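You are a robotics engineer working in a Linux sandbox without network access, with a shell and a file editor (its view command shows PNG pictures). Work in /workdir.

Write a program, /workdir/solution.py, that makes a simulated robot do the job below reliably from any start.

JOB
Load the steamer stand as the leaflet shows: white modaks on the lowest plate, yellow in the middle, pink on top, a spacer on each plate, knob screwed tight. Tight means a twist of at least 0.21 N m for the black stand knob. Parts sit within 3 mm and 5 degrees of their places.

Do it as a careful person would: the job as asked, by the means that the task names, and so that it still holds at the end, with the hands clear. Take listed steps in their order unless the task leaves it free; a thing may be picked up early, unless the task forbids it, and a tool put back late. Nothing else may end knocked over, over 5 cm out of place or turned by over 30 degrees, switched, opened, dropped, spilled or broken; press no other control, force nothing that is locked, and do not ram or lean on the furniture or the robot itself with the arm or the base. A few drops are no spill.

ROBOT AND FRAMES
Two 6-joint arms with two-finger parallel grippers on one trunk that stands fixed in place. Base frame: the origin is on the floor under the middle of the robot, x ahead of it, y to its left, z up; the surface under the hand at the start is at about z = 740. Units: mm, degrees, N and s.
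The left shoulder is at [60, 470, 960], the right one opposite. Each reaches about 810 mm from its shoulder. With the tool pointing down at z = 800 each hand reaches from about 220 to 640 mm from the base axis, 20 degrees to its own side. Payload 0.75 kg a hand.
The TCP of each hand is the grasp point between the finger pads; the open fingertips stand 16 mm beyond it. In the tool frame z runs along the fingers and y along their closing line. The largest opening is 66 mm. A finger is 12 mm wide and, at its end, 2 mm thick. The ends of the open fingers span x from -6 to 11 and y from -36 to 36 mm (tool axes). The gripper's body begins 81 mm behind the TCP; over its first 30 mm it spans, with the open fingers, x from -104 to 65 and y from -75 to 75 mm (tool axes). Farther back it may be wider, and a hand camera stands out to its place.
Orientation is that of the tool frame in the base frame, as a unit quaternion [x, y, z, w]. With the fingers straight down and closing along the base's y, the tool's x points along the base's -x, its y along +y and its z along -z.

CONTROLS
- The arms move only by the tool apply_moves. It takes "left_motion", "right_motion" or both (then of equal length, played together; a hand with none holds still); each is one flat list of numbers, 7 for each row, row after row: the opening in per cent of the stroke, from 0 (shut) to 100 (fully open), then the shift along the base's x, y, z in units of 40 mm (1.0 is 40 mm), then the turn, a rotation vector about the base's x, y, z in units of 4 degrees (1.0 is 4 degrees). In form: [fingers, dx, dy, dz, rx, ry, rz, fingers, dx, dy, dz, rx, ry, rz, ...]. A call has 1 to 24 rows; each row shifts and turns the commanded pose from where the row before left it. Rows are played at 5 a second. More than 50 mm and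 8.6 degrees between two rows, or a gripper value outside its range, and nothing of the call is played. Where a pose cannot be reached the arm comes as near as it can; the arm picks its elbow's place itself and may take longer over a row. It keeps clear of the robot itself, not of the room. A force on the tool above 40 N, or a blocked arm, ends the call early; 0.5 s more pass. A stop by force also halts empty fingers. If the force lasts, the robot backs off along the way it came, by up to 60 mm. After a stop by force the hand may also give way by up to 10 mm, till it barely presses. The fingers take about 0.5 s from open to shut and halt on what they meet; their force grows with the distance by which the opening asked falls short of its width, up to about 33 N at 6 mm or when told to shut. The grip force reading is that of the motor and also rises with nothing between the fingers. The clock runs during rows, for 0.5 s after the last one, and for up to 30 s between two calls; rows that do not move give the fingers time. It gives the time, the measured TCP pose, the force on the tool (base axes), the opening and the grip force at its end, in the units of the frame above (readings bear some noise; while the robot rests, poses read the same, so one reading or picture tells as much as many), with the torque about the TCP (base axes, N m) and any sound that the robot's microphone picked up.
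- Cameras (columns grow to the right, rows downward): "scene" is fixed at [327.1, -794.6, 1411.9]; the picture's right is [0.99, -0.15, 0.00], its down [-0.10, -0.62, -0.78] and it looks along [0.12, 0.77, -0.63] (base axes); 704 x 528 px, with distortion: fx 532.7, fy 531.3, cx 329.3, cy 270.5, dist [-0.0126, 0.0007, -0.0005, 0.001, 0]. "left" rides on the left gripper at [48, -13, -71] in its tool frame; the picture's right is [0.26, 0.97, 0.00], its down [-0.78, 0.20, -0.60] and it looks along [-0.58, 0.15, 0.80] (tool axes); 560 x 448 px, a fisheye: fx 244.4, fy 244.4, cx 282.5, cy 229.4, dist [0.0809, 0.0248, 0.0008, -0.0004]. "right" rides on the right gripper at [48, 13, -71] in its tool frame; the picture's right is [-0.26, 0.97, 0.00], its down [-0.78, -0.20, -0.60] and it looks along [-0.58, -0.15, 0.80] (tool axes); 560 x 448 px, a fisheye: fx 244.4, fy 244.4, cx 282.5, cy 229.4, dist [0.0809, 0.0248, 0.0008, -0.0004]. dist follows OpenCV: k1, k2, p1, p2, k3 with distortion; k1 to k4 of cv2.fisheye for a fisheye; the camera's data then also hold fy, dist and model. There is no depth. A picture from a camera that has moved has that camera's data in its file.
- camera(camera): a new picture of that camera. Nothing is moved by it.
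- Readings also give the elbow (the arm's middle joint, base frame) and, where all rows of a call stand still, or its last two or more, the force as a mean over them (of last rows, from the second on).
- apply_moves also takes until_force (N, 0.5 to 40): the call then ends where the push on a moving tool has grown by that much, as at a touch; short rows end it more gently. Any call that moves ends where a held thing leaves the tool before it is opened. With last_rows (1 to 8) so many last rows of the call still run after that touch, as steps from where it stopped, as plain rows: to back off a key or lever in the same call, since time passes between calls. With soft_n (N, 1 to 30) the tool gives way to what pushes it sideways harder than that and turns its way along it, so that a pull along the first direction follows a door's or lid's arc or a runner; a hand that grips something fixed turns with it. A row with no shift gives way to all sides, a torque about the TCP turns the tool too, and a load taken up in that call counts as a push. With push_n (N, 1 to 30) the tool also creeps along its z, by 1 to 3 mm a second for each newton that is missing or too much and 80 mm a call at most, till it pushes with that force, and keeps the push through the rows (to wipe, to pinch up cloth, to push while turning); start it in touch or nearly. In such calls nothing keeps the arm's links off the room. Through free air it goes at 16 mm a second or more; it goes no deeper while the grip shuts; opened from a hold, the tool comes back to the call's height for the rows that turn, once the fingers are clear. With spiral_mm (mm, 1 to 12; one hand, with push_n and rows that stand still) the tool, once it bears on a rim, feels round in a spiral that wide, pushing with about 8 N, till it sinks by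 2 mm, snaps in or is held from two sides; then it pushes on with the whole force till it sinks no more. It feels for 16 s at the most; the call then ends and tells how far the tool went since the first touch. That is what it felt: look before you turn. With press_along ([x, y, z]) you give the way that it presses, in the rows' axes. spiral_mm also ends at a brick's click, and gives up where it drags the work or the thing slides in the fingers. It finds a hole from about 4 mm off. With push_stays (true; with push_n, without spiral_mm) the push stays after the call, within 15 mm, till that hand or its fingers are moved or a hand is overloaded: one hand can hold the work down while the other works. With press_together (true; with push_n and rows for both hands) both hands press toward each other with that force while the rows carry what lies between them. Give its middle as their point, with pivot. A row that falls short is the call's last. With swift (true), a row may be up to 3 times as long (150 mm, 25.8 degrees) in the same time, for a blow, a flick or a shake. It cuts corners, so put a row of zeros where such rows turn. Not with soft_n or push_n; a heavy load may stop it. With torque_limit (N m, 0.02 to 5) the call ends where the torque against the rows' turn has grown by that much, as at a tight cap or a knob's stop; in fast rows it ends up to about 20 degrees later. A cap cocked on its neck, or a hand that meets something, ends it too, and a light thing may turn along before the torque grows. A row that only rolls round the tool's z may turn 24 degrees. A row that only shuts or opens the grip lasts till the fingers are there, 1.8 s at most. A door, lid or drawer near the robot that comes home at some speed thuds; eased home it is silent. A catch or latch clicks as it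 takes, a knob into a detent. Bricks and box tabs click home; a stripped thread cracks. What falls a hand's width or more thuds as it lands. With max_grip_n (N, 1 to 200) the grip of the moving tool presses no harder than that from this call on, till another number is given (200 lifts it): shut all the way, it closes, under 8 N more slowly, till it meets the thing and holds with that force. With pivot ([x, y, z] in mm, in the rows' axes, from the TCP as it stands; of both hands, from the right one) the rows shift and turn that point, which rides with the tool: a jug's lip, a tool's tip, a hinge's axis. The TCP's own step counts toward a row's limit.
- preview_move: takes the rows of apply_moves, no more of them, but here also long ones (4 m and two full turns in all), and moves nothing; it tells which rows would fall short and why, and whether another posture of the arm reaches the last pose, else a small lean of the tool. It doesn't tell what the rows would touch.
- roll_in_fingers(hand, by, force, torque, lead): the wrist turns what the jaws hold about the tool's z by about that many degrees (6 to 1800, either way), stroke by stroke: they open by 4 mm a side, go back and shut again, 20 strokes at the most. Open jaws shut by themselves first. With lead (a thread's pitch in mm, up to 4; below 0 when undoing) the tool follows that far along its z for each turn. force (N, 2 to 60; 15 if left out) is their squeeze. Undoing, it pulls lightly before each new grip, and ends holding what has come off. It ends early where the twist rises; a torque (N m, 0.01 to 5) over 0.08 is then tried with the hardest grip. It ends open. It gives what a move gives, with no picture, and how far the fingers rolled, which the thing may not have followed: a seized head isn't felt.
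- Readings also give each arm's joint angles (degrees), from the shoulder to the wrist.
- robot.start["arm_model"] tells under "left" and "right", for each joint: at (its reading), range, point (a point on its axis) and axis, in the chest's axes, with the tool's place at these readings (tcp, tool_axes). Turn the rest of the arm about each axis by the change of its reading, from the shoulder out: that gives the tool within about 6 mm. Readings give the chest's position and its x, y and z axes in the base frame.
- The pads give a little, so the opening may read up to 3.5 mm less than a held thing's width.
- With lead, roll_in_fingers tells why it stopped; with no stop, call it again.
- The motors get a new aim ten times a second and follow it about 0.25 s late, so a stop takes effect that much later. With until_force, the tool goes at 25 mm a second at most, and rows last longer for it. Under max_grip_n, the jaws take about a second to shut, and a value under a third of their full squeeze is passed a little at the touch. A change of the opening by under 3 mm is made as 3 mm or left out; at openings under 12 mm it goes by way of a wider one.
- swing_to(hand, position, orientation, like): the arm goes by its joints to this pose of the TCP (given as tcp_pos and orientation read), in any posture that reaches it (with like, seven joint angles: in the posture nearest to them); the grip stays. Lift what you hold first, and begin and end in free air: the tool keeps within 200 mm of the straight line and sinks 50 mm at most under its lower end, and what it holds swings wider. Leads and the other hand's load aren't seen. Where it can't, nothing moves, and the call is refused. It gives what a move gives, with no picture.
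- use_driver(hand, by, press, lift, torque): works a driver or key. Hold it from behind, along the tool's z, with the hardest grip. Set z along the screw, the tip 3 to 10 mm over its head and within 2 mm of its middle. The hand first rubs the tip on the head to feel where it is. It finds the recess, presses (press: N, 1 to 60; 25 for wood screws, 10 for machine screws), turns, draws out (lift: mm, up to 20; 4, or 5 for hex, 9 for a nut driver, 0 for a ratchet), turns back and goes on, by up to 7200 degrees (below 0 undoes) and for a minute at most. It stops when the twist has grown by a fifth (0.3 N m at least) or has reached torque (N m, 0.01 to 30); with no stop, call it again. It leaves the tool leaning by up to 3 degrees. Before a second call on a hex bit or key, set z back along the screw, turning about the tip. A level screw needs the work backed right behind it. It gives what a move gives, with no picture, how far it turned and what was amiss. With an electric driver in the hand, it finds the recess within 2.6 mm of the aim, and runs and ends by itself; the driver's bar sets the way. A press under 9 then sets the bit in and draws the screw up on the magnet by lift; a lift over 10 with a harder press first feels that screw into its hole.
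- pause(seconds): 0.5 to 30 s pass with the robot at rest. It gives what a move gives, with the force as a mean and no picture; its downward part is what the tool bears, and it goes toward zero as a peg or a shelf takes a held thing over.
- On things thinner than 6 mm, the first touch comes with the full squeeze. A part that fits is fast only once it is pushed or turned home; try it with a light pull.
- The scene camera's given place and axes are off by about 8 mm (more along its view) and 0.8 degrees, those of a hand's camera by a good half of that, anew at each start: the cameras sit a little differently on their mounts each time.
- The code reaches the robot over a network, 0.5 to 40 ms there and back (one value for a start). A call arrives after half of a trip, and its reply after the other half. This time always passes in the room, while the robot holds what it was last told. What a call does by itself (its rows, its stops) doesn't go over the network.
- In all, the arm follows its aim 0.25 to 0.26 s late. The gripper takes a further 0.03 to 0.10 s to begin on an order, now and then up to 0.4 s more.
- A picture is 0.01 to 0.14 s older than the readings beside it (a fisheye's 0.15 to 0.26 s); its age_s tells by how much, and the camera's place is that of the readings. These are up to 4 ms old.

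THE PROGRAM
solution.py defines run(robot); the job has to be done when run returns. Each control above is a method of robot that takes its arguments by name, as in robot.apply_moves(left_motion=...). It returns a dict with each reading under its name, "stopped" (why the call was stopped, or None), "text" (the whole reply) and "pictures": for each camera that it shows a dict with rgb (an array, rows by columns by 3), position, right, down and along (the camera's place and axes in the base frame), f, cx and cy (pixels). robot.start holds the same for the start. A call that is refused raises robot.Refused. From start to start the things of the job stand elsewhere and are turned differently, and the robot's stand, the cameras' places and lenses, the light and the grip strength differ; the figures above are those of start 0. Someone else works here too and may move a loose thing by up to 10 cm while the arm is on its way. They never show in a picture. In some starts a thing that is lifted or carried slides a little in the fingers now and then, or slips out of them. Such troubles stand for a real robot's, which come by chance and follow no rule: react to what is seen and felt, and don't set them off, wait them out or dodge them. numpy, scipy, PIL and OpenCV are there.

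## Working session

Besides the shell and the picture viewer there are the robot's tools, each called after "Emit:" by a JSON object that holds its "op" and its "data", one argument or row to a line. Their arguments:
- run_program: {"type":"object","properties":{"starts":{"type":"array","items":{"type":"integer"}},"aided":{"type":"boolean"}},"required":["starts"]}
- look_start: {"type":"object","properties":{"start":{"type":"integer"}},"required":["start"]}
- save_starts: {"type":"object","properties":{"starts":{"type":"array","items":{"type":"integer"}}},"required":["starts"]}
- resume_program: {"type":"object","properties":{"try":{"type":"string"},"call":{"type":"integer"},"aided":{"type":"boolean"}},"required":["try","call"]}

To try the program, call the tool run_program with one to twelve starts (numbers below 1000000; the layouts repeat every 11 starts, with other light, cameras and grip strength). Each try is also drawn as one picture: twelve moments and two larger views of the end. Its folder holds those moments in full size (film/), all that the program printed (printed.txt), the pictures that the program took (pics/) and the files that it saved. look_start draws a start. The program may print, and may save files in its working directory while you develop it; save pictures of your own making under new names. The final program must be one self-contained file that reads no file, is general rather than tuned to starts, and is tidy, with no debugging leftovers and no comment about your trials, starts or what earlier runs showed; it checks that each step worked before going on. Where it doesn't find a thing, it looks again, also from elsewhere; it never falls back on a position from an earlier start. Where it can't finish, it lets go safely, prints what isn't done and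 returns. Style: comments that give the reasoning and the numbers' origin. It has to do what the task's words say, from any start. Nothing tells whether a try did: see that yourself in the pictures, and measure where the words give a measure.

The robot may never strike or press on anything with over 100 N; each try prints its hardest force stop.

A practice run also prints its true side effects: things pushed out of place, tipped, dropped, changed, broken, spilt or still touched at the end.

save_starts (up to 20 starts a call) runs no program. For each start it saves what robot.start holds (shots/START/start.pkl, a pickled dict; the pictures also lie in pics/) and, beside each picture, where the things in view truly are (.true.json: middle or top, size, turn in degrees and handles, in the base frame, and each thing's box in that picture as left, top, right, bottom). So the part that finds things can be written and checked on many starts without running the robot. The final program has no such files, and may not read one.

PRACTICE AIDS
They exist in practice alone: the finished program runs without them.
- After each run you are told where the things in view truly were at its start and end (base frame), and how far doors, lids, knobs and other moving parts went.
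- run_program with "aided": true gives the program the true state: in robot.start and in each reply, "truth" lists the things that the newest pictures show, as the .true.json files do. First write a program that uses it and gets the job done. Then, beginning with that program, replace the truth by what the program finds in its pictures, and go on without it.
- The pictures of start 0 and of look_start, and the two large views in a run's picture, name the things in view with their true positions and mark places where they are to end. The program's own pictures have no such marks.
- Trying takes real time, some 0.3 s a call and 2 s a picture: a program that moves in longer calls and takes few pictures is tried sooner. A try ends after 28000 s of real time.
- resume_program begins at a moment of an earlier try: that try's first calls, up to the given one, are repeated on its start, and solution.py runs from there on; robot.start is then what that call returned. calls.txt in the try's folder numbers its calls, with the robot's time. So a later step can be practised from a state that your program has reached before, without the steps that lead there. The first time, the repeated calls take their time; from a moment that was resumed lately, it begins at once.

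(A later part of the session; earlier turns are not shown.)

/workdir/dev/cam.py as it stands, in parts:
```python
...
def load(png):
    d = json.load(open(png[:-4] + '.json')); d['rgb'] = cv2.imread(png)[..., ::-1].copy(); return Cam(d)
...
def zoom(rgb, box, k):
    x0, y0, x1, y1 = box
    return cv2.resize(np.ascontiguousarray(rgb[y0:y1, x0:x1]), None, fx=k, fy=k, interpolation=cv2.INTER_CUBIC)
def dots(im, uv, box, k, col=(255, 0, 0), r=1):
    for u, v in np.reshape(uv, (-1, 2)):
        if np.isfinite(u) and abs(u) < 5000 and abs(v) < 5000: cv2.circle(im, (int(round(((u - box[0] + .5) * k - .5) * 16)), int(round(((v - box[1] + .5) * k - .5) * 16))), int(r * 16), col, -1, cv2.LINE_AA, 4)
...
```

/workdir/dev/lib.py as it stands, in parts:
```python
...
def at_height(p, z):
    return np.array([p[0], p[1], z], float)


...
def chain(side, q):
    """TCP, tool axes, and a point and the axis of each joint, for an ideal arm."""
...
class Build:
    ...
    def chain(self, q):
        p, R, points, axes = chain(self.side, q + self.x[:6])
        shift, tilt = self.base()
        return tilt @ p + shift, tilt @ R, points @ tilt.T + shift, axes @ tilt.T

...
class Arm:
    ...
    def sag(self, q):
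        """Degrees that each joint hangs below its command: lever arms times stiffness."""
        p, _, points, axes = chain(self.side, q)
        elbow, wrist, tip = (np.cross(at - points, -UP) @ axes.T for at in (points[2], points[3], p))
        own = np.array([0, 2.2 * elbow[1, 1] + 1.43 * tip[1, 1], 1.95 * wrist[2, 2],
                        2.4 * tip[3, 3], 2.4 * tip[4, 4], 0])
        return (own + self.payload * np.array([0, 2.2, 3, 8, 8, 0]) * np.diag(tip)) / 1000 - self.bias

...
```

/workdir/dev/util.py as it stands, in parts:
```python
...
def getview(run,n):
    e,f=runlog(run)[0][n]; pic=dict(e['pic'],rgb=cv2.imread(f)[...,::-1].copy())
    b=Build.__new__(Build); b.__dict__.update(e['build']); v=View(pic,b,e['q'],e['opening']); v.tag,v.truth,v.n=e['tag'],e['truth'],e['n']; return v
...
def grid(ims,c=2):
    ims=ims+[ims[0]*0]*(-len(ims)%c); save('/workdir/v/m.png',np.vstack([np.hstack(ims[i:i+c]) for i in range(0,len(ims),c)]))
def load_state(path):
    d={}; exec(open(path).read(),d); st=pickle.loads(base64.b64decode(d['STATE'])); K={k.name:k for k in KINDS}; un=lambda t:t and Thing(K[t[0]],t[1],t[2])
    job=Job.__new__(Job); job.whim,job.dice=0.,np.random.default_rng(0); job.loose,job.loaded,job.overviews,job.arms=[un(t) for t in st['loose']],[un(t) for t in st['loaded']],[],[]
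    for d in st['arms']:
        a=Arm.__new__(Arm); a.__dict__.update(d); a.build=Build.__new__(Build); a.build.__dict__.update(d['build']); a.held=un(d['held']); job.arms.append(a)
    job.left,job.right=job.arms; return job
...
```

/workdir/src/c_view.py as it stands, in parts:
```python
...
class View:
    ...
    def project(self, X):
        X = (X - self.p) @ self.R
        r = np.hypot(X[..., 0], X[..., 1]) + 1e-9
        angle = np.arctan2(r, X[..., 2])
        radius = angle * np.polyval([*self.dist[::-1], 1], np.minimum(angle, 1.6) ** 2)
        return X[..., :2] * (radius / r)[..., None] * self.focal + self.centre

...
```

```bash
cd /workdir && echo == 3; awk -F'[][ ]' '$2>=636' runs/026_start3/trace.txt | cut -c1-170; echo == 5; awk -F'[][ ]' '$2>=703' runs/026_start5/trace.txt | cut -c1-170; echo == 1; tail -18 runs/026_start1/trace.txt | cut -c1-170;  echo == 8; awk -F'[][ ]' '$2>=757 && $2<=765' runs/026_start8/trace.txt | cut -c1-170; echo == 10;  awk -F'[][ ]' '$2>=661' runs/026_start10/trace.txt | cut -c1-170; cat runs/026_start10/printed.txt | head; tail -5 runs/026_start10/calls.txt | cut -c1-200
```

```text
== 3
[636 1389s]    roll -150 -149.6 [311.6 -21.6 948. ] M -0.08 43.8
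[636 1389s]    settle True 0 [-0.2  0.1  1.  -0.9 -0.3 -0. ]
[637 1390s]    shut 29.8 32.8 q [  58.   32.   63.    4.   88. -150.]
[638 1394s]    roll -50 -50.4 [312.2 -21.6 947.7] M 0.43 29.8
[639 1395s]    roll -46 -47.3 [312.1 -21.6 947.9] M 0.46 29.8
[640 1396s]    roll -47 -47.2 [312.2 -21.6 947.8] M 0.03 29.8
[642 1400s] knob_height
[644 1403s]    see_plate<knob_height plate [311.4 -22.8 874.1] lean 0.2 d [ 0.1 -1.4 -0.2 -0.1  0.  -0.2] holes 21 | est-true [-0.7 -0.5  0.1] tilt 0
[644 1403s]    knob_height<tighten knob [311.4 -22.6 928.6] lean 0.2 d [-0.1  0.1 -1.5 -0.  -0.1 -0. ] seen 1.00 share 0.84 fill 1.00 
[644 1403s]  -> knob_height 2.5320082079047523
[645 1408s] CHECKPOINT 11 MB 341 cpu 67
== 5
[703 1547s]    settle True 1 [-0.1  0.3  0.5  0.5 -0.2 -0. ]
[704 1548s]    shut 29.9 32.9 q [  62.   38.   55.    0.   90. -150.]
[705 1554s]    roll -50 -51.2 [307.1  -3.6 948.4] M 0.66 29.6
[706 1556s]    roll -47 -48.4 [307.1  -3.4 948.3] M 0.69 29.6
[707 1557s]    roll -44 -45.8 [307.1  -3.5 948.5] M 0.75 29.6
[708 1558s]    roll -46 -45.6 [307.1  -3.5 948.4] M 0.06 29.6
[710 1562s] knob_height
[712 1565s]    see_plate<knob_height plate [307.   -4.3 873.8] lean 0.3 d [-0.   0.6 -0.1 -0.4 -0.1 -0.4] holes 21 | est-true [-0.4  2.4 -0.2] tilt 0
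[712 1565s]    knob_height<tighten knob [307.1  -4.5 927.7] lean 0.3 d [-0.1  0.  -2.2  0.   0.  -0. ] seen 1.00 share 0.73 fill 1.00 | est-true [-0.3  3.1  1.7] tilt 0
[712 1565s]  -> knob_height 1.849176729050619
[713 1571s] CHECKPOINT 11 MB 307 cpu 63
== 1
[771 1655s]    roll -150 -149.6 [309.1  -8.7 946.4] M -0.06 44.5
[772 1656s]    settle True 1 [ 0.3 -0.9 -0.5 -0.2 -0.6  0.4]
[773 1658s]    shut 29.6 23.6 q [  62.   37.   56.   -0.   86. -149.]
[774 1661s]   !! apply_moves ['stopped in row 9 (right hand): the torque grew by the amount asked; the commanded pose is now the measured one']
[774 1661s]    roll -49 -97.5 [309.4  -6.4 949. ] M -0.11 29.6
[775 1662s]    roll -93 -94.5 [309.3  -6.4 949. ] M 0.08 29.6
[776 1666s]    roll 6 4.8 [309.6  -7.1 948.6] M 0.27 29.6
[777 1667s]    roll 9 8.0 [309.6  -7.2 948.6] M 0.32 29.6
[778 1668s]    roll 12 11.2 [309.6  -7.  948.7] M 0.38 29.6
[779 1669s]    roll 15 14.1 [309.6  -7.  948.7] M 0.38 29.6
[780 1670s]    roll 18 17.1 [309.7  -7.1 948.6] M 0.37 29.6
[781 1672s]    roll 21 20.1 [309.   -7.4 948.5] M 0.46 29.6
[782 1673s]    roll 20 20.2 [309.1  -7.4 948.5] M -0.13 29.6
[784 1677s] knob_height
[787 1680s]    see_plate<knob_height plate [308.5  -7.9 873.8] lean 0.1 d [-0.2 -1.3 -0.   0.1 -0.3 -2.2] holes 15 | est-true [-0.2 -0.  -0.2] tilt 0
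[787 1680s]    knob_height<tighten knob [308.7  -8.1 928. ] lean 0.2 d [ 0.3 -0.3 -1.8  0.1  0.2 -0. ] seen 1.00 share 0.70 fill 1.00 | est-true [-0.   0.7  2. ] tilt 0
[787 1680s]  -> knob_height 2.2244601649548557
[788 1686s] CHECKPOINT 11 MB 337 cpu 73
== 8
[757 1609s]    settle True 1 [-0.3 -0.6 -0.  -0.3 -0.6  0.6]
[758 1610s]    shut 29.5 29.2 q [  60.   34.   60.    2.   83. -149.]
[759 1614s]   !! apply_moves ['stopped in row 15 (right hand): the torque grew by the amount asked; the commanded pose is now the measured one']
[759 1614s]    roll -49 -49.7 [317.4 -20.1 949. ] M 0.0 29.5
[760 1616s]    roll -46 -46.1 [317.3 -20.3 949.1] M 0.12 29.5
[761 1619s]    roll 54 54.0 [318.5 -23.4 949.4] M 0.13 29.5
[762 1622s]    roll 150 149.6 [315.5 -23.3 949.7] M 0.09 29.9
[763 1624s]    roll 150 149.7 [315.7 -23.3 949.8] M -0.11 29.9
[765 1629s]    roll -150 -149.8 [317.7 -24.2 968.7] M -0.11 43.9
== 10
[661 1397s]    settle True 2 [-0.  -0.6 -0.5  0.5 -0.2  0. ]
[662 1399s]    shut 29.8 29.6 q [  61.   36.   58.   -2.   89. -151.]
[663 1402s]    roll -51 -51.9 [314.2 -17.2 949. ] M 0.22 29.8
[664 1404s]    roll -48 -49.3 [313.9 -17.1 949.1] M 0.27 29.8
[665 1405s]    roll -45 -46.9 [314.  -17.  949.1] M 0.24 29.8
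[666 1406s]    roll -43 -44.3 [313.9 -17.1 949.1] M 0.33 29.8
[667 1407s]    roll -40 -41.8 [313.9 -16.9 948.9] M 0.32 29.8
[668 1408s]    roll -38 -39.4 [314.  -16.7 949. ] M 0.29 29.8
[669 1409s]    roll -35 -37.0 [313.9 -16.8 949. ] M 0.39 29.6
[670 1410s]    roll -33 -34.5 [313.9 -16.7 949. ] M 0.33 29.6
[671 1412s]    roll -30 -32.0 [313.9 -16.7 948.9] M 0.38 29.6
[672 1413s]    roll -28 -29.7 [313.9 -16.6 948.9] M 0.37 29.6
[673 1414s]    roll -26 -27.2 [314.  -16.6 948.8] M 0.41 29.6
[674 1415s]    roll -23 -24.8 [314.1 -16.5 948.9] M 0.45 29.6
[675 1416s]    roll -25 -24.8 [314.  -16.5 948.7] M -0.22 29.4
[677 1420s] knob_height
[679 1423s]    see_plate<knob_height plate [313.6 -17.  874.2] lean 0.1 d [-0.  -0.2 -0.  -0.1 -0.  -0.6] holes 21 | est-true [0.3 0.5 0.2] tilt 0
[679 1423s]    knob_height<tighten knob [313.7 -17.  927.6] lean 0.1 d [ 0.  -0.1 -2.6  0.1  0.   0. ] seen 1.00 share 0.58 fill 1.00 | est-true [-0.7  0.5  1.6] tilt 0
[679 1423s]  -> knob_height 1.401331455099836
[680 1428s] CHECKPOINT 11 MB 307 cpu 63
380 the left arm was stopped: stopped in row 11 (left hand): the held thin
676 1417.4 s apply_moves
677 1419.9 s apply_moves
678 1422.9 s apply_moves
679 1423.3 s camera
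680 1428.2 s apply_moves
```

```bash
cd /workdir && cat > dev/t60.py <<'E'
from util import *
for s in 1,3,5,8,10:
    L=pickle.load(open(f'/workdir/runs/026_start{s}/log.pkl','rb'))
    print('==',s)
    for e in L['log']:
        if 'knob_height' in e['tag']:
            print(e['n'],[(t['name'][:14],t['centre'],t.get('yaw')) for t in e['truth'] if 'knob' in t['name'] or 'plate' in t['name'] or 'foot' in t['name']])
    e=[e for e in L['log'] if 'knob_height' in e['tag']][-1]
print([t for t in e['truth'] if 'knob' in t['name']])
job=load_state('/workdir/runs/026_start1/state_10.py'); a=job.right
q=np.array([61,35,59,-1,86,-149.]); print(a.sag(q), a.bias, chain('right',q-a.sag(q))[0]-chain('right',q)[0], chain('right',q+[0,.7,0,0,0,0])[0]-chain('right',q)[0])
E
cd dev && python t60.py
```

```text
== 1
658 [('steamer stand ', [316.0, -19.0, 840.0], -73.0), ('steamer plate', [316.0, -19.0, 780.0], -124.0), ('steamer plate', [316.0, -19.0, 884.0], -123.0), ('steamer plate', [316.0, -19.0, 832.0], 56.0), ('black stand kn', [316.0, -19.0, 946.0], -177.0)]
761 [('steamer stand ', [311.0, -7.0, 840.0], -83.0), ('steamer plate', [311.0, -6.0, 780.0], -134.0), ('steamer plate', [311.0, -7.0, 884.0], -133.0), ('steamer plate', [311.0, -7.0, 832.0], 46.0), ('black stand kn', [311.0, -7.0, 940.0], -102.0)]
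787 [('steamer stand ', [310.0, -9.0, 840.0], -85.0), ('steamer plate', [310.0, -8.0, 780.0], -136.0), ('steamer plate', [310.0, -8.0, 884.0], -135.0), ('steamer plate', [310.0, -9.0, 832.0], 44.0), ('black stand kn', [310.0, -9.0, 939.0], 149.0)]
== 3
577 [('steamer stand ', [306.0, -25.0, 840.0], 109.0), ('steamer plate', [305.0, -25.0, 780.0], -121.0), ('steamer plate', [305.0, -25.0, 884.0], 154.0), ('steamer plate', [305.0, -25.0, 832.0], -125.0)]
644 [('steamer stand ', [306.0, -25.0, 840.0], 109.0), ('steamer plate', [305.0, -26.0, 780.0], -121.0), ('steamer plate', [305.0, -25.0, 884.0], 154.0), ('steamer plate', [305.0, -25.0, 832.0], -125.0)]
== 5
592 [('steamer stand ', [312.0, -14.0, 840.0], -103.0), ('steamer plate', [312.0, -14.0, 780.0], 149.0), ('steamer plate', [312.0, -14.0, 884.0], -121.0), ('steamer plate', [313.0, -14.0, 832.0], -121.0)]
700 [('steamer stand ', [304.0, -4.0, 840.0], -115.0), ('steamer plate', [303.0, -3.0, 780.0], 138.0), ('steamer plate', [304.0, -4.0, 884.0], -133.0), ('steamer plate', [304.0, -4.0, 832.0], -132.0), ('black stand kn', [304.0, -4.0, 939.0], -48.0)]
712 [('steamer stand ', [304.0, -4.0, 840.0], -115.0), ('steamer plate', [303.0, -3.0, 780.0], 138.0), ('steamer plate', [304.0, -3.0, 884.0], -133.0), ('steamer plate', [304.0, -3.0, 832.0], -133.0), ('black stand kn', [304.0, -4.0, 939.0], -144.0)]
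== 8
705 [('steamer stand ', [323.0, -17.0, 840.0], 28.0), ('steamer plate', [323.0, -18.0, 832.0], -120.0), ('steamer plate', [323.0, -18.0, 884.0], -120.0), ('steamer plate', [323.0, -17.0, 780.0], 151.0), ('black stand kn', [323.0, -17.0, 946.0], -127.0)]
790 [('steamer stand ', [316.0, -21.0, 840.0], 23.0), ('steamer plate', [316.0, -22.0, 832.0], -125.0), ('steamer plate', [316.0, -21.0, 884.0], -125.0), ('steamer plate', [316.0, -21.0, 780.0], 146.0), ('black stand kn', [316.0, -21.0, 939.0], -26.0)]
807 [('steamer stand ', [316.0, -21.0, 840.0], 23.0), ('steamer plate', [316.0, -22.0, 832.0], -125.0), ('steamer plate', [316.0, -21.0, 884.0], -125.0), ('steamer plate', [316.0, -21.0, 780.0], 146.0), ('black stand kn', [316.0, -21.0, 939.0], -26.0)]
== 10
593 [('steamer stand ', [314.0, -20.0, 840.0], 85.0), ('steamer plate', [313.0, -21.0, 780.0], 150.0), ('steamer plate', [314.0, -20.0, 832.0], -124.0), ('steamer plate', [313.0, -20.0, 884.0], -31.0), ('black stand kn', [314.0, -20.0, 946.0], 86.0)]
679 [('steamer stand ', [314.0, -20.0, 840.0], 84.0), ('steamer plate', [313.0, -20.0, 780.0], 150.0), ('steamer plate', [314.0, -20.0, 832.0], -125.0), ('steamer plate', [313.0, -20.0, 884.0], -32.0), ('black stand kn', [314.0, -20.0, 939.0], 49.0)]
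[{'name': 'black stand knob', 'centre': [314.0, -20.0, 939.0], 'size': [32.0, 32.0, 26.0], 'yaw': 49.0, 'tilt': 0, 'foot_top_z': [926.0, 952.0]}]
[0.11 1.   0.67 0.1  0.09 0.1 ] [-0.11  0.22 -0.09 -0.09 -0.09 -0.1 ] [ 2.54  1.9  12.71] [-0.07 -0.13 -6.35]
```

```bash
cd /workdir && cat src/c_view.py
```

```text
# ------------------------------------------------------------------ pictures

def blur(image, sigma):
    return cv2.GaussianBlur(image, (0, 0), sigma)


def ramp(x, nought, one):
    return np.clip((x - nought) / (one - nought), 0, 1)


def tints(rgb):
    """log(R/G) and log(B/G), which light and shade leave alone."""
    return (np.log((rgb[..., k] + 4) / (rgb[..., 1] + 4)) for k in (0, 2))


def white_balance(rgb):
    """The gains that rid a camera of its colour cast, from a picture of the blue table."""
    red, blue = tints(blur(rgb.astype(np.float32), 1.5))
    table = (blue - red > .1) & (rgb[..., 2] > 60)
    if table.mean() < .02:
        return np.ones(3)
    return np.exp([-.17 - np.median(red[table]), 0, .11 - np.median(blue[table])])


def sample(image, uv):
    return map_coordinates(image, [uv[..., 1], uv[..., 0]], order=1, mode='nearest')


def pixels(image, uv):
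    """Like sample, for a grid of places and any number of channels."""
    return cv2.remap(image, uv.astype(np.float32), None, cv2.INTER_LINEAR, borderMode=cv2.BORDER_REPLICATE)


def peak_offset(before, peak, after):
    """Where between three samples the parabola through them has its top."""
    return np.clip(.5 * (before - after) / np.minimum(before - 2 * peak + after, -1e-9), -.5, .5)


class View:
    """A fisheye picture of a hand camera, with the joint readings at which it was taken."""

    def __init__(self, picture, build, q, opening):
        self.build, self.q, self.opening = build, q, opening
        self.rgb = (picture['rgb'] * build.balance).astype(np.float32)
        self.gray = self.rgb.mean(2)
        self.focal = np.array([picture['f'], picture['fy']])
        self.centre = np.array([picture['cx'], picture['cy']])
        self.dist = np.array(picture['dist'])
        self.place()

    def place(self):
        self.p, self.R = self.build.camera(self.q)[:2]

    def colours(self):
        """For each colour a map from 0 to 1. They go by the tints, which are for the table -.17 and
        .11, leaf -.4 and -1, white and steel 0 and -.12, yellow .25 and -1.4, pink .65 and .2, brass
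        .15 and -.8."""
        rgb = blur(self.rgb, .7)
        red, blue = tints(rgb)
        table = ramp(blue - red, 0, .2) * ramp(rgb[..., 2], 30, 50)
        light = rgb.max(2) / float(np.median(np.r_[rgb[..., 2][table > .9], np.full(3000, 140)]))
        brass = ramp(red, -.2, .03) * ramp(blue, -.2, -.55)
        return {'table': table,
                'leaf': ramp(red, -.1, -.3) * ramp(blue, -.25, -.7),
                'white': (ramp(red, -.3, -.06) * ramp(red, .45, .2) * ramp(red - blue, -.15, .08)
                          * ramp(blue, -.85, -.5) * ramp(light, .4, .6)),
                'yellow': ramp(red, -.25, .15) * ramp(blue, -.4, -1),
                'pink': ramp(red, .1, .5) * ramp(blue, -.7, -.3),
                'brass': brass,
                'black': ramp(light, .85, .5) * ramp(blue, -.55, -.25) * (1 - table * ramp(light, .3, .55))}

    def ground(self, kind):
        """What a loose part stands on: the table, or for a modak the tray's leaf as well."""
        return self.colours['table'] + (kind in MODAKS) * self.colours['leaf']

    def project(self, X):
        X = (X - self.p) @ self.R
        r = np.hypot(X[..., 0], X[..., 1]) + 1e-9
        angle = np.arctan2(r, X[..., 2])
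        radius = angle * np.polyval([*self.dist[::-1], 1], np.minimum(angle, 1.6) ** 2)
        return X[..., :2] * (radius / r)[..., None] * self.focal + self.centre

    def edge(self, points, along, out):
        """Pixels of points on an edge, and the edge's normals in the picture on the side of out."""
        uv = self.project(points)
        normal = unit((self.project(points + .1 * along) - uv)[:, ::-1] * [1, -1])
        return uv, normal * np.sign(((self.project(points + .1 * out) - uv) * normal).sum(1))[:, None]

    def shows(self, points):
        """Whether points lie in the lens's circle and are not behind a finger."""
        uv, (p, R), eye = self.project(points), self.build.tool(self.q), self.build.lens()[0]
        rays = (points - p) @ R - eye
        steps = np.minimum(np.arange(16, 125, 2.), norm(rays)[..., None] - 2)
        x, y, z = np.moveaxis(eye + unit(rays)[..., None, :] * steps[..., None], -1, 0)
        y, back = np.abs(y) - self.opening / 2, 16 - z
        wedge = (back > -1) & (y < 4 + .42 * back) & (x > -3.5 - .35 * back) & (x < 10 + .17 * back)
        knuckle = (y < 28) & (np.hypot(x - 11.5, back - 70) < 17.5)
        hidden = ((wedge | knuckle) & (y > .1 * back - .7) | (back > 95) & (x < 22)).any(-1)
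        return (~hidden & np.all((uv > 4) & (uv < np.array(self.gray.shape[::-1]) - 5), -1)
                & (norm((uv - self.centre) / self.focal) < 1.12))

    def warp(self, image, points):
        return cv2.remap(image, self.project(points).astype(np.float32), None, cv2.INTER_LINEAR)

    def plan(self, image, xs, ys, z):
        """The image as seen from straight above, if all in it lay at height z."""
        return self.warp(image, np.stack([*np.meshgrid(xs, ys), np.full((len(ys), len(xs)), z)], -1))


def find_edges(cue, uv, outward, reach):
    """Looks along each normal for the steepest fall of the cue, or in a colour picture for the
    steepest change; gives the places and the falls."""
    s = np.arange(-reach - 1.5, reach + 1.6, .5)
    profile = pixels(cue, uv[:, None] + outward[:, None] * s[:, None])
    fall = profile[:, :-4] - profile[:, 4:]
    fall = norm(fall) if fall.ndim == 3 else fall
    i, k = np.arange(len(uv)), 1 + (fall[:, 1:-1] * (1 - .3 * (s[3:-3] / reach) ** 2)).argmax(1)
    offset = s[k + 2] + .5 * peak_offset(fall[i, k - 1], fall[i, k], fall[i, k + 1])
    is_peak = (fall[i, k] >= fall[i, k - 1]) & (fall[i, k] >= fall[i, k + 1])
    return uv + outward * offset[:, None], fall[i, k] * is_peak


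def peaks(score, least, width):
    """Row and column of each local top of a map, the highest first."""
    found = np.argwhere((score > least) & (score == cv2.dilate(score, np.ones((width, width)))))
    return found[np.argsort(-score[tuple(found.T)])]


class Fit:
    """A thing's pose as one view shows it, kept in the camera's frame. good tells which of the
    matches agree with it."""

    def __init__(self, view, p, R, covariance, good):
        self.view, self.good, self.doubt = view, good, 1.
        self.local_p, self.local_R = (p - view.p) @ view.R, view.R.T @ R
        axes = np.kron(np.eye(2), view.R)
        self.covariance = axes.T @ covariance @ axes

    def pose(self):
        self.view.place()
        return self.view.p + self.view.R @ self.local_p, self.view.R @ self.local_R

    def in_tool(self):
        lens_p, lens_R = self.view.build.lens()
        return lens_p + lens_R @ self.local_p, lens_R @ self.local_R

    def scatter(self):
        """The pose's covariance in the room's axes."""
        axes = np.kron(np.eye(2), self.view.R)
        return axes @ self.covariance @ axes.T


def spread(*deviations, axes=np.eye(3)):
    """The covariance of a pose: mm along and degrees about the given axes."""
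    axes = np.kron(np.eye(2), axes)
    return axes @ np.diag(np.square(deviations, dtype=float)) @ axes.T


def align(view, p, R, prior, match, reaches, swell=1e-3, shift=0.):
    """Shifts and turns a model till it lies on the picture.

    match(p, R, reach) gives model points, for each a direction in the picture, the pixel where
    it was found and that pixel's uncertainty. prior is the covariance of the given pose. Blur
    may swell or shrink a whole outline by about swell pixels; that is fitted too, lest it pass
    for a change of distance. The search begins at the given pose plus shift.
    """
    p0, R0, prior, grown = p, R, np.linalg.inv(block_diag(prior, swell ** 2)), 0.
    p = p + shift
    for reach in reaches:
        points, direction, found, sigma = match(p, R, reach)
        if len(points) < 8:
            return None
        for _ in range(3):
            arms = points @ R.T
            uv = view.project(p + arms)
            slope = np.column_stack([((view.project(p + arms + .01 * e) - uv) * direction).sum(1) / .01
                                     for e in np.eye(3)])
            J = np.column_stack([slope, np.cross(arms, slope) * DEG, np.ones(len(uv))]) / sigma[:, None]
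            gap = ((found - uv) * direction).sum(1) - grown
            weight = 1 / (1 + (gap / np.maximum(1.5 * sigma, reach / 3)) ** 2)
            information = J.T @ (J * weight[:, None]) + prior
            step = np.linalg.solve(information, J.T @ (weight * gap / sigma)
                                   + prior @ np.r_[p0 - p, rotvec(R0 @ R.T), -grown])
            p, R, grown = p + step[:3], turn(step[3:6]) @ R, grown + step[6]
    return Fit(view, p, R, np.linalg.inv(information)[:6, :6], np.abs(gap) < 2 * sigma)


# ------------------------------------------------------------------- fingers
# Three edges of the finger on the +y side, with the jaws shut, as triangulated from pictures at
# several openings: first point, last point and a direction that leads into the finger.

FINGER_EDGES = np.array([[[8.6, 3.9, 13], [13.5, 13.6, -10], [-1, 0, 0]],
                         [[-2.9, .7, 13], [-11, 3, -10], [.3, 1, 0]],
                         [[0, .45, 16], [6, .45, 16], [0, 1, -.5]]])


def fit_fingers(views):
    """The tool's pose in its own camera. In the mean of several pictures the dark fingers stand
    out against a room that averages to grey."""
    view, gray = views[-1], blur(np.mean([view.gray for view in views], 0), .5)
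    share = np.linspace(0, 1, 14)[:, None, None]
    first, last, inward = FINGER_EDGES.transpose(1, 0, 2)
    points, along, inward = (np.vstack([part, part * [1, -1, 1]]) for part in (
        (first + share * (last - first) + [0, view.opening / 2, 0]).reshape(-1, 3),
        np.tile(unit(last - first), (len(share), 1)), np.tile(inward, (len(share), 1))))

    def match(p, R, reach):
        uv, outward = view.edge(points @ R.T + p, along @ R.T, -inward @ R.T)
        found, fall = find_edges(-gray, uv, outward, reach)
        ok = fall > 12
        return points[ok], outward[ok], found[ok], np.full(ok.sum(), .4)

    view.place()
    p, R = view.build.tool(view.q)
    outward = view.edge(points @ R.T + p, along @ R.T, -inward @ R.T)[1]
    shifts = np.array(list(itertools.product(np.arange(-14, 14.1, 1.75), repeat=3)))
    uv = view.project(points @ R.T + p + shifts[:, None])
    contrast = np.minimum(sample(gray, uv + 3 * outward) - sample(gray, uv - 3 * outward), 50).mean(1)
    fit = align(view, p + shifts[contrast.argmax()], R, spread(8, 8, 8, .5, .5, .5), match, (5, 3, 2, 1.5))
    return fit if fit and fit.good.sum() > .6 * len(points) else None


# --------------------------------------------------------------------- parts
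# Every part is round about its own z, with its origin in the middle of its underside. Outlines
# are (radius, height) pairs, measured in close pictures; steps are the columns that cover it.

class Kind:
    def __init__(self, name, colour, outline, steps, floor=TABLE, rough=.15):
        self.name, self.colour, self.steps, self.floor, self.rough = name, colour, steps, floor, rough
        self.radius, self.height = np.max(outline, 0)
        self.middle = UP * self.height / 2
        self.cloud = np.vstack([ring(r, z, 48) for r, z in outline])
        self.underside = np.vstack([ring(r, 0, int(r / 2) + 1) for r in np.arange(self.radius, 0, -12)])


ROD_RADIUS, ROD_TOP, BOSS_TOP, TRAY_FLOOR = 4., TABLE + 200, TABLE + 30, TABLE + 5
MODAK_OUTLINE = [(12.5, 0), (15, 2), (17, 5), (18.4, 9), (18.8, 14), (18.2, 19), (16.5, 23.5), (1.2, 40)]
MODAKS = [Kind(colour + ' modak', colour, MODAK_OUTLINE, [(20, 23), (13, 32), (6, 40)], TRAY_FLOOR, .4)
          for colour in ('white', 'yellow', 'pink')]
PLATE = Kind('plate', 'leaf', [(81, 0), (81, 7), (10.5, 20)], [(81, 8), (11, 20)])
SPACER = Kind('spacer', 'brass', [(11, 0), (11, 31.3), (10.3, 32)], [(11, 32)])
KNOB = Kind('knob', 'black', [(15.5, 0), (16.2, 1), (16.2, 21), (13.5, 24.5)], [(17, 25)])
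STAND = Kind('stand', 'white', [(69.5, 7.5)], [(70, 15), (18, 30), (ROD_RADIUS, 200)])
KINDS = [PLATE, STAND, SPACER, KNOB, *MODAKS]

# That outline is a modak's mean one. Eleven ridges stand out of it, here at every 2 mm of height.
RIDGE_HEIGHTS = np.arange(3, 39, 2.)
RIDGE_RADII = np.array([18.2, 19.4, 19.9, 20.1, 20.2, 20.2, 20.1, 19.8, 19.2, 18.3, 17.1, 15.5, 13.6, 11.3, 8.9,
                        6.6, 4.9, 3.4])
RIDGES = np.array([ring(r, z, 11) for r, z in zip(RIDGE_RADII, RIDGE_HEIGHTS)])

# A plate's x runs through one of its four leaf-lined cups; between them lie rows of steam holes.
PLATE_FACE, CUP_RADIUS, CUP_RIM = 4., 21.9, 3.2
CUPS = ring(50., PLATE_FACE, 4)
HOLES = np.array([r * toward(45 + 90 * k + side) + PLATE_FACE * UP for k in range(4)
                  for r, side in ((28, 0), (40, 0), (52, 0), (72, 0), (64, 6.875), (64, -6.875))])


def silhouette(view, kind, p, R, n=64):
    """Points round a part's outline (its own frame), their pixels and outward normals."""
    cloud = kind.cloud
    rays = cloud - (view.p - p) @ R
    ahead = unit(rays.mean(0))
    flat = rays @ np.linalg.svd(ahead[None])[2][1:].T / (rays @ ahead)[:, None]
    loop = cv2.convexHull(flat.astype(np.float32), returnPoints=False)[:, 0]
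    loop = np.r_[loop, loop[0]]
    length = np.r_[0, np.cumsum(norm(np.diff(flat[loop], axis=0)))]
    points, onward = (np.column_stack([np.interp((np.arange(n) + shift) / n * length[-1], length, c)
                                       for c in cloud[loop].T]) for shift in (.5, .7))
    return points, *view.edge(points @ R.T + p, (onward - points) @ R.T, (points - kind.middle) @ R.T)


def trial_shifts(prior, reach, pitch):
    """A grid in the plane in which a thing's place is least known."""
    t = np.linspace(-reach, reach, 2 * int(reach / pitch) + 1)
    return np.array(list(itertools.product(t, t))) @ np.linalg.eigh(prior[:3, :3])[1][:, 1:].T


def rate(fit, kind):
    """Notes on a fit: seen, how much of the outline is in view; free, how much of that has bare
    ground outside; fill, how much inside has the right colour."""
    view, (p, R) = fit.view, fit.pose()
    points, uv, outward = silhouette(view, kind, p, R)
    inner = np.vstack([kind.middle + (points - kind.middle) * k for k in (.4, .8)]) @ R.T + p
    shown, step = view.shows(points @ R.T + p) + 1e-6, 2.5 + 2 * view.focal[0] / norm(p - view.p)
    fit.seen = shown.mean()
    fit.free = np.average(sample(view.ground(kind), uv + outward * step), weights=shown)
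    fit.fill = np.average(sample(view.colours[kind.colour], view.project(inner)), weights=view.shows(inner) + 1e-6)


def fit_solid(view, kind, p, R, prior, reach):
    """Fits a part's outline, which may be reach mm off. It is first tried as a whole all round,
    so that no stray edge catches it. share is how much of it fits."""
    cue, scale = view.colours[kind.colour], view.focal[0] / norm(p + R @ kind.middle - view.p)
    sigma = .45 + kind.rough * scale
    points, _, outward = silhouette(view, kind, p, R)
    shown = view.shows(points @ R.T + p)
    if shown.sum() < 8:
        return None
    shifts = trial_shifts(prior, reach, 1.2 / max(scale, 1))
    uv, step = view.project(points[shown] @ R.T + p + shifts[:, None]), outward[shown] * (1 + sigma)
    inside, outside = (pixels(view.rgb, uv + way * step) for way in (-1, 1))
    own, beyond = (pixels(cue, uv + 1.5 * way * step) for way in (-1, 1))
    contrast = np.minimum(norm(np.log((inside + 10) / (outside + 10))) / .5, 1)
    score = (own * contrast + (own - beyond) / 2).mean(1) - .05 * (norm(shifts) / reach) ** 2

    def match(p, R, reach):
        points, uv, outward = silhouette(view, kind, p, R)
        found, fall = find_edges(view.rgb, uv, outward, reach)
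        ok = view.shows(points @ R.T + p) & (fall > 12) & (sample(cue, found - 2.5 * outward) > .4)
        return points[ok], outward[ok], found[ok], np.full(ok.sum(), sigma)

    fit = align(view, p, R, prior, match, np.array([2.5, 2, 1.5, 1]) + sigma, .3 + sigma / 2, shifts[score.argmax()])
    if fit:
        rate(fit, kind)
        fit.share = fit.good.sum() / max(fit.seen * len(points), 1)
    return fit


def fit_modak(view, kind, p, R, prior, reach, squeeze):
    """Fits a modak's ridges in a close view, to about 0.2 mm. They are first tried at all turns
    and places within reach mm. squeeze is the matrix by which the fingers deform it."""
    scale, shade = view.focal[0] / norm(p + kind.middle - view.p), np.log(blur(view.rgb, .6) + 10)
    points, along = RIDGES.reshape(-1, 3), unit(np.gradient(RIDGES, axis=0)).reshape(-1, 3)

    def ridges(p, R):
        # A ridge shows where the ray to the camera misses the body, whose pleats are a fifth deep.
        A = squeeze @ R
        rays = unit(np.linalg.solve(A, view.p - p) - points)[:, None] * np.arange(1.5, 36, 1.5)[:, None]
        x, y, z = np.moveaxis(points[:, None] + rays, -1, 0)
        body = np.interp(z, RIDGE_HEIGHTS, RIDGE_RADII, 0, 0) * (1 - .2 * np.abs(np.sin(5.5 * np.arctan2(y, x))))
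        ok = (np.hypot(x, y) > body).all(1) & view.shows(points @ A.T + p)
        return points[ok] @ A.T @ R, *view.edge(points[ok] @ A.T + p, along[ok] @ A.T, UP + np.cross(UP, points[ok]))

    shifts, trials = trial_shifts(prior, reach, .6), []
    for turned in (R @ rz(360 / 11 * k / 12) for k in range(12)):
        shown, _, normal = ridges(p, turned)
        if len(shown) < 25:
            return None
        uv, step = view.project(shown @ turned.T + p + shifts[:, None]), normal * max(1, scale / 2)
        contrast = np.sqrt(np.minimum(norm(pixels(shade, uv + step) - pixels(shade, uv - step)), .5))
        own = np.maximum(*(pixels(view.colours[kind.colour], uv + 1.5 * way * step) for way in (-1, 1)))
        score = (contrast * (.5 + own / 2)).mean(1)
        trials.append((score.max(), turned, shifts[score.argmax()]))
    _, turned, shift = max(trials, key=lambda trial: trial[0])

    def match(p, R, reach):
        shown, uv, normal = ridges(p, R)
        found, fall = find_edges(shade, uv, normal, reach)
        ok = fall > .04
        return shown[ok], normal[ok], found[ok], np.hypot(.25 + .08 * scale, .04 / fall[ok])

    fit = align(view, p, turned, prior, match, (2.5, 2, 1.5, 1.5), shift=shift)
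    if fit:
        rate(fit, kind)
        fit.share = fit.good.sum() / max(len(ridges(*fit.pose())[0]), 1)
    return fit


def spots(view, kind, around, radius, pitch=2.5):
    """Places where a patch of the part's colour and size stands free."""
    size, z = kind.radius + kind.height / 5, kind.floor + kind.height / 2
    t = np.arange(-int(size / pitch) - 5, int(size / pitch) + 6) * pitch
    r = np.hypot(t, t[:, None])
    disc, rim = r < .9 * kind.radius, (r > size + 2) & (r < size + 12)
    xs, ys = (np.arange(c - radius - t[-1], c + radius + t[-1], pitch) for c in around[:2])
    score = cv2.filter2D(view.plan(view.colours[kind.colour], xs, ys, z), -1,
                         (disc / disc.sum() - rim / rim.sum()).astype(np.float32))
    places = [np.array([xs[i], ys[j], kind.floor]) for j, i in peaks(score, .4, len(t) // 2)]
    return [p for p in places if norm(p[:2] - around[:2]) < radius and view.shows(p + kind.middle)]


def plate_candidates(view, around, radius, heights, pitch=4.):
    """Places where four green spots stand round a bare middle: the fourth harmonic of the green
    on a ring finds them at any turn, and its phase is that turn."""
    X, Y = np.meshgrid(*[np.arange(-92, 93, pitch)] * 2)
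    r, a = np.hypot(X, Y), np.arctan2(Y, X)
    cups = norm(np.stack([X, Y], -1)[:, :, None] - CUPS[:, :2]).min(-1) < CUP_RADIUS
    band, bare = (r > 30) & (r < 70), (r < 24) | (r > 78) & (r < 92)
    wave = band * np.exp(4j * a) / np.sum(cups * band * np.cos(4 * a))
    xs, ys = (np.arange(c - radius - 92, c + radius + 93, pitch) for c in around[:2])
    found, best = [], []
    for z in heights:
        plan = view.plan(view.colours['leaf'], xs, ys, z + PLATE_FACE + CUP_RIM)
        real, imaginary, stray = (cv2.filter2D(plan, -1, kernel.astype(np.float32))
                                  for kernel in (wave.real, wave.imag, bare / bare.sum()))
        score = np.hypot(real, imaginary) - 2 * stray
        found += [(score[j, i], np.array([xs[i], ys[j], z]), rz(bearing([real[j, i], imaginary[j, i]]) / 4))
                  for j, i in peaks(score, .4, 21)]
    for _, p, R in sorted(found, key=lambda item: -item[0]):
        if norm(p[:2] - around[:2]) < radius and all(
                norm(unit(p - view.p) - unit(other - view.p)) * norm(p - view.p) > 40 for other, _ in best):
            best.append((p, R))
    return best


def find_holes(view, p, R, reach):
    """Each hole is sought in a patch of the plate's own plane, where it is a dark 3 mm spot from
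    any side, up to reach pixels or half as many mm off. Gives the holes found, their pixels and
    the uncertainty of these."""
    t = np.arange(-7, 7.1, .5)
    patch = np.stack([*np.meshgrid(t, t), np.zeros((len(t), len(t)))], -1)
    holes = HOLES[view.shows(HOLES @ R.T + p)]
    if not len(holes):
        return []
    uv = view.project((holes[:, None, None] + patch) @ R.T + p)
    gray = cv2.remap(view.gray, uv.reshape(-1, len(t), 2).astype(np.float32), None,
                     cv2.INTER_CUBIC).reshape(uv.shape[:3])
    fine, wide = (np.exp(-.5 * ((t[:, None] - t) / sigma) ** 2) for sigma in (1., 2.2))
    fine, wide = (G @ gray @ G.T / np.outer(G.sum(1), G.sum(1)) for G in (fine, wide))
    darks, mid, found = (wide - fine) / (wide + 10), len(t) // 2, []
    for hole, dark, shade, at in zip(holes, darks, gray, uv):
        near = (norm(at - at[mid, mid]) < reach + .5) & (norm(patch) < 4) | (norm(patch) < reach / 2)
        j, i = np.unravel_index(np.where(near, dark, -1).argmax(), dark.shape)
        around = shade[np.abs(norm(patch - patch[j, i]) - 3.2) < .3]
        if (dark[j, i] >= max(.012, dark[j - 1:j + 2, i - 1:i + 2].max())
                and around.min() > min(.6 * around.max(), 1.25 * shade[j, i]) > 20):
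            shift = .5 * np.array([peak_offset(*dark[j, i - 1:i + 2]), peak_offset(*dark[j - 1:j + 2, i]), 0])
            size = norm(at[mid, mid + 1] - at[mid, mid]) + norm(at[mid + 1, mid] - at[mid, mid])
            found.append((hole, view.project(R @ (hole + patch[j, i] + shift) + p),
                          np.hypot(.12 + .004 / dark[j, i], .1 * size)))
    return found


def fit_plate(view, p, R, prior, reach=10., by_cups=True):
    """The cups' outlines, which may be reach pixels off, bring the model close; the holes, found
    to 0.2 px, make it exact. holes counts those that fit. In a flat view the steel rings mirror
    the leaves and mislead; from a good guess the holes alone then do better."""
    green, radial = view.colours['leaf'], np.tile(ring(1, 0, 36), (4, 1))
    rims, holes = np.repeat(CUPS, 36, 0) + CUP_RIM * UP + CUP_RADIUS * radial, []

    def match(p, R, reach):
        uv, outward = view.edge(rims @ R.T + p, np.cross(UP, radial) @ R.T, radial @ R.T)
        found, fall = find_edges(green, uv, outward, reach)
        ok = (view.shows(rims @ R.T + p) & (fall > .15) & (sample(green, found - 2 * outward) > .5)
              & (sample(view.gray, found + 2.5 * outward) > 40) & (by_cups or reach < 4))
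        holes[:] = find_holes(view, p, R, reach) if reach < 4 or not by_cups else []
        blurred = .4 + .4 * view.focal[0] / norm(rims[ok] @ R.T + p - view.p)
        points = [rims[ok]] + [[hole, hole] for hole, _, _ in holes]
        direction = [outward[ok]] + [np.eye(2)] * len(holes)
        found = [found[ok]] + [[spot, spot] for _, spot, _ in holes]
        sigma = [blurred * (1 if len(holes) < 5 else 5)] + [[s, s] for _, _, s in holes]
        return np.vstack(points), np.vstack(direction), np.vstack(found), np.concatenate(sigma)

    fit = align(view, p, R, prior, match, (reach, max(reach * .6, 4), max(reach * .3, 4), 3.5, 2.5, 2, 1.5))
    if fit:
        fit.holes = fit.good[len(fit.good) - 2 * len(holes):].reshape(-1, 2).all(1).sum()
    return fit


def detect(view, kind, radius=400.):
    """Fits of all parts of a kind that stand free within radius of the place under the camera."""
    if kind is PLATE:
        fits = [fit_plate(view, p, R, spread(20, 20, 2, 1, 1, 10))
                for p, R in plate_candidates(view, view.p, radius, [TABLE])]
        return [fit for fit in fits if fit and fit.holes >= 8]
    fits = [fit_solid(view, kind, p, np.eye(3), spread(10, 10, 1, .1, .1, .1), 14)
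            for p in spots(view, kind, view.p, radius)]
    # The least seen, share, free and fill. The tray's rim may border on half of a modak.
    least = (.7, .5, .5, .95) if kind in MODAKS else (.6, .27, .7, .9 if kind is STAND else .65)
    return [fit for fit in fits if fit and np.all(np.array([fit.seen, fit.share, fit.free, fit.fill]) > least)]


def sight_rod(view, p, low, reach=10., pitch=.2):
    """The upright plane through the camera in which the rod stands, as (normal, offset), or None.
    The chrome takes any colour, so it is told by two long edges its width apart."""
    view.place()
    across = np.cross(UP, unit(at_height(p - view.p, 0)))
    s, width = np.arange(-reach - 6, reach + 6, pitch), int(2 * ROD_RADIUS / pitch)
    axis = at_height(p, 0) + np.arange(low, ROD_TOP - 1.5, .7)[:, None] * UP
    rows = axis[view.shows(axis + 6 * across) & view.shows(axis - 6 * across)]
    if len(rows) < 10:
        return None
    strip = cv2.GaussianBlur(view.warp(view.rgb, rows[:, None] + s[:, None] * across), (0, 0), 1.2, sigmaY=3)
    edges = np.sqrt(norm(np.gradient(strip, axis=1))).mean(0) ** 2
    score = np.sqrt(edges[:-width] * edges[width:])
    k = 1 + score[1:-1].argmax()
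    if score[k] < 1.3 * score[np.abs(np.arange(len(score)) - k) > 1.5 / pitch].max():
        return None
    centre = p + across * (s[k] + ROD_RADIUS + pitch * peak_offset(*score[k - 1:k + 2]))
    normal = np.cross(UP, unit(at_height(centre - view.p, 0)))[:2]
    return normal, normal @ centre[:2]
```

```bash
cd /workdir && cat > dev/t61.py <<'E'
from util import *
ims=[]
for run,ns in (('026_start1',(579,581,585,587,606,608)),):
    for n in ns:
        v=getview(run,n); p=np.array([314.5,-18.3,935]); u=v.project(p)
        box=(int(u[0])-70,int(u[1])-55,int(u[0])+70,int(u[1])+55); im=zoom(v.rgb.clip(0,255).astype(np.uint8),box,3.5)
        dots(im,v.project(np.array([at_height(p,926),at_height(p,940)])),box,3.5,(255,0,0),2); ims.append(im)
for run,n in ('026_start1',658),('026_start1',787),('026_start8',790):
    v=getview(run,n); u=v.project(np.array([312,-14,935.]))
    box=(int(u[0])-70,int(u[1])-55,int(u[0])+70,int(u[1])+55); ims.append(zoom(v.rgb.clip(0,255).astype(np.uint8),box,3.5))
grid(ims,3)
E
cd dev && python t61.py; grep -h -B7 "TROUBLE the rod" ../runs/026_start1/trace.txt | head -8 | cut -c1-150; awk -F'[][ ]' '$2>=550 && $2<=705' ../runs/026_start8/trace.txt | grep -E "rod|see_seated" | cut -c1-100 | awk '{printf "%s; ", $0}'
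```

```text
[242 560s] thread plate 
[242 560s] locate_rod h-90 t52
[244 565s]    rod -1.35 at -17
[246 568s]    rod 0.61 at 3
[248 571s]    rod 0.08 at 23
[250 573s]    rod 0.04 at 12
[252 576s]    rod 0.12 at -6
[252 576s] TROUBLE the rod is not where it was
[552 1186s] locate_rod h-35 t52; [554 1192s]    rod None; [556 1194s]    rod 0.46 at 63; [558 1197s]    rod None; [560 1200s]    rod None; [562 1202s]    rod 0.04 at 52; [562 1202s] TROUBLE the rod is not where it was; [575 1231s] locate_rod h-35 t52; [577 1236s]    rod 0.08 at 41; [579 1239s]    rod 0.47 at 63; [581 1242s]    rod 3.80 at 86; [583 1245s]    rod None; [585 1247s]    rod -0.28 at 51; [585 1247s] TROUBLE the rod is not where it was; [598 1276s] locate_rod h-90 t52; [600 1282s]    rod None; [602 1284s]    rod 0.38 at 8; [604 1287s]    rod None; [606 1290s]    rod None; [608 1292s]    rod None; [608 1292s] TROUBLE the rod is not where it was; [621 1322s] locate_rod h-90 t52; [623 1327s]    rod None; [625 1330s]    rod 0.57 at 8; [627 1332s]    rod None; [629 1335s]    rod -7.94 at 13; [631 1338s]    rod None; [631 1338s] TROUBLE the rod is not where it was; [644 1366s] locate_rod h-35 t52; [646 1372s]    rod None; [648 1374s]    rod 0.98 at 63; [650 1377s]    rod None; [652 1380s]    rod None; [654 1383s]    rod -0.53 at 51; [654 1383s] TROUBLE the rod is not where it was; [667 1412s] locate_rod h-105 t52; [670 1418s]    rod -0.21 at -29; [672 1421s]    rod None; [674 1424s]    rod 0.24 at 13; [676 1426s]    rod None; [678 1429s]    rod -0.09 at -18; [678 1429s]  -> locate_rod [318.1 -20.7 740. ]; [692 1453s]    check_hold<put_on_rod knob [320.5 -19.6 962.8] lean 0.5 d [ 0.2  0.4  0.2 -0.  -0.5 -; [700 1468s]    see_seated<put_on_rod knob [319.8 -20.8 935.3] lean 0.3 d [ 1.7 -0.1  1.8 -0.3 -0.2 -; 
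```

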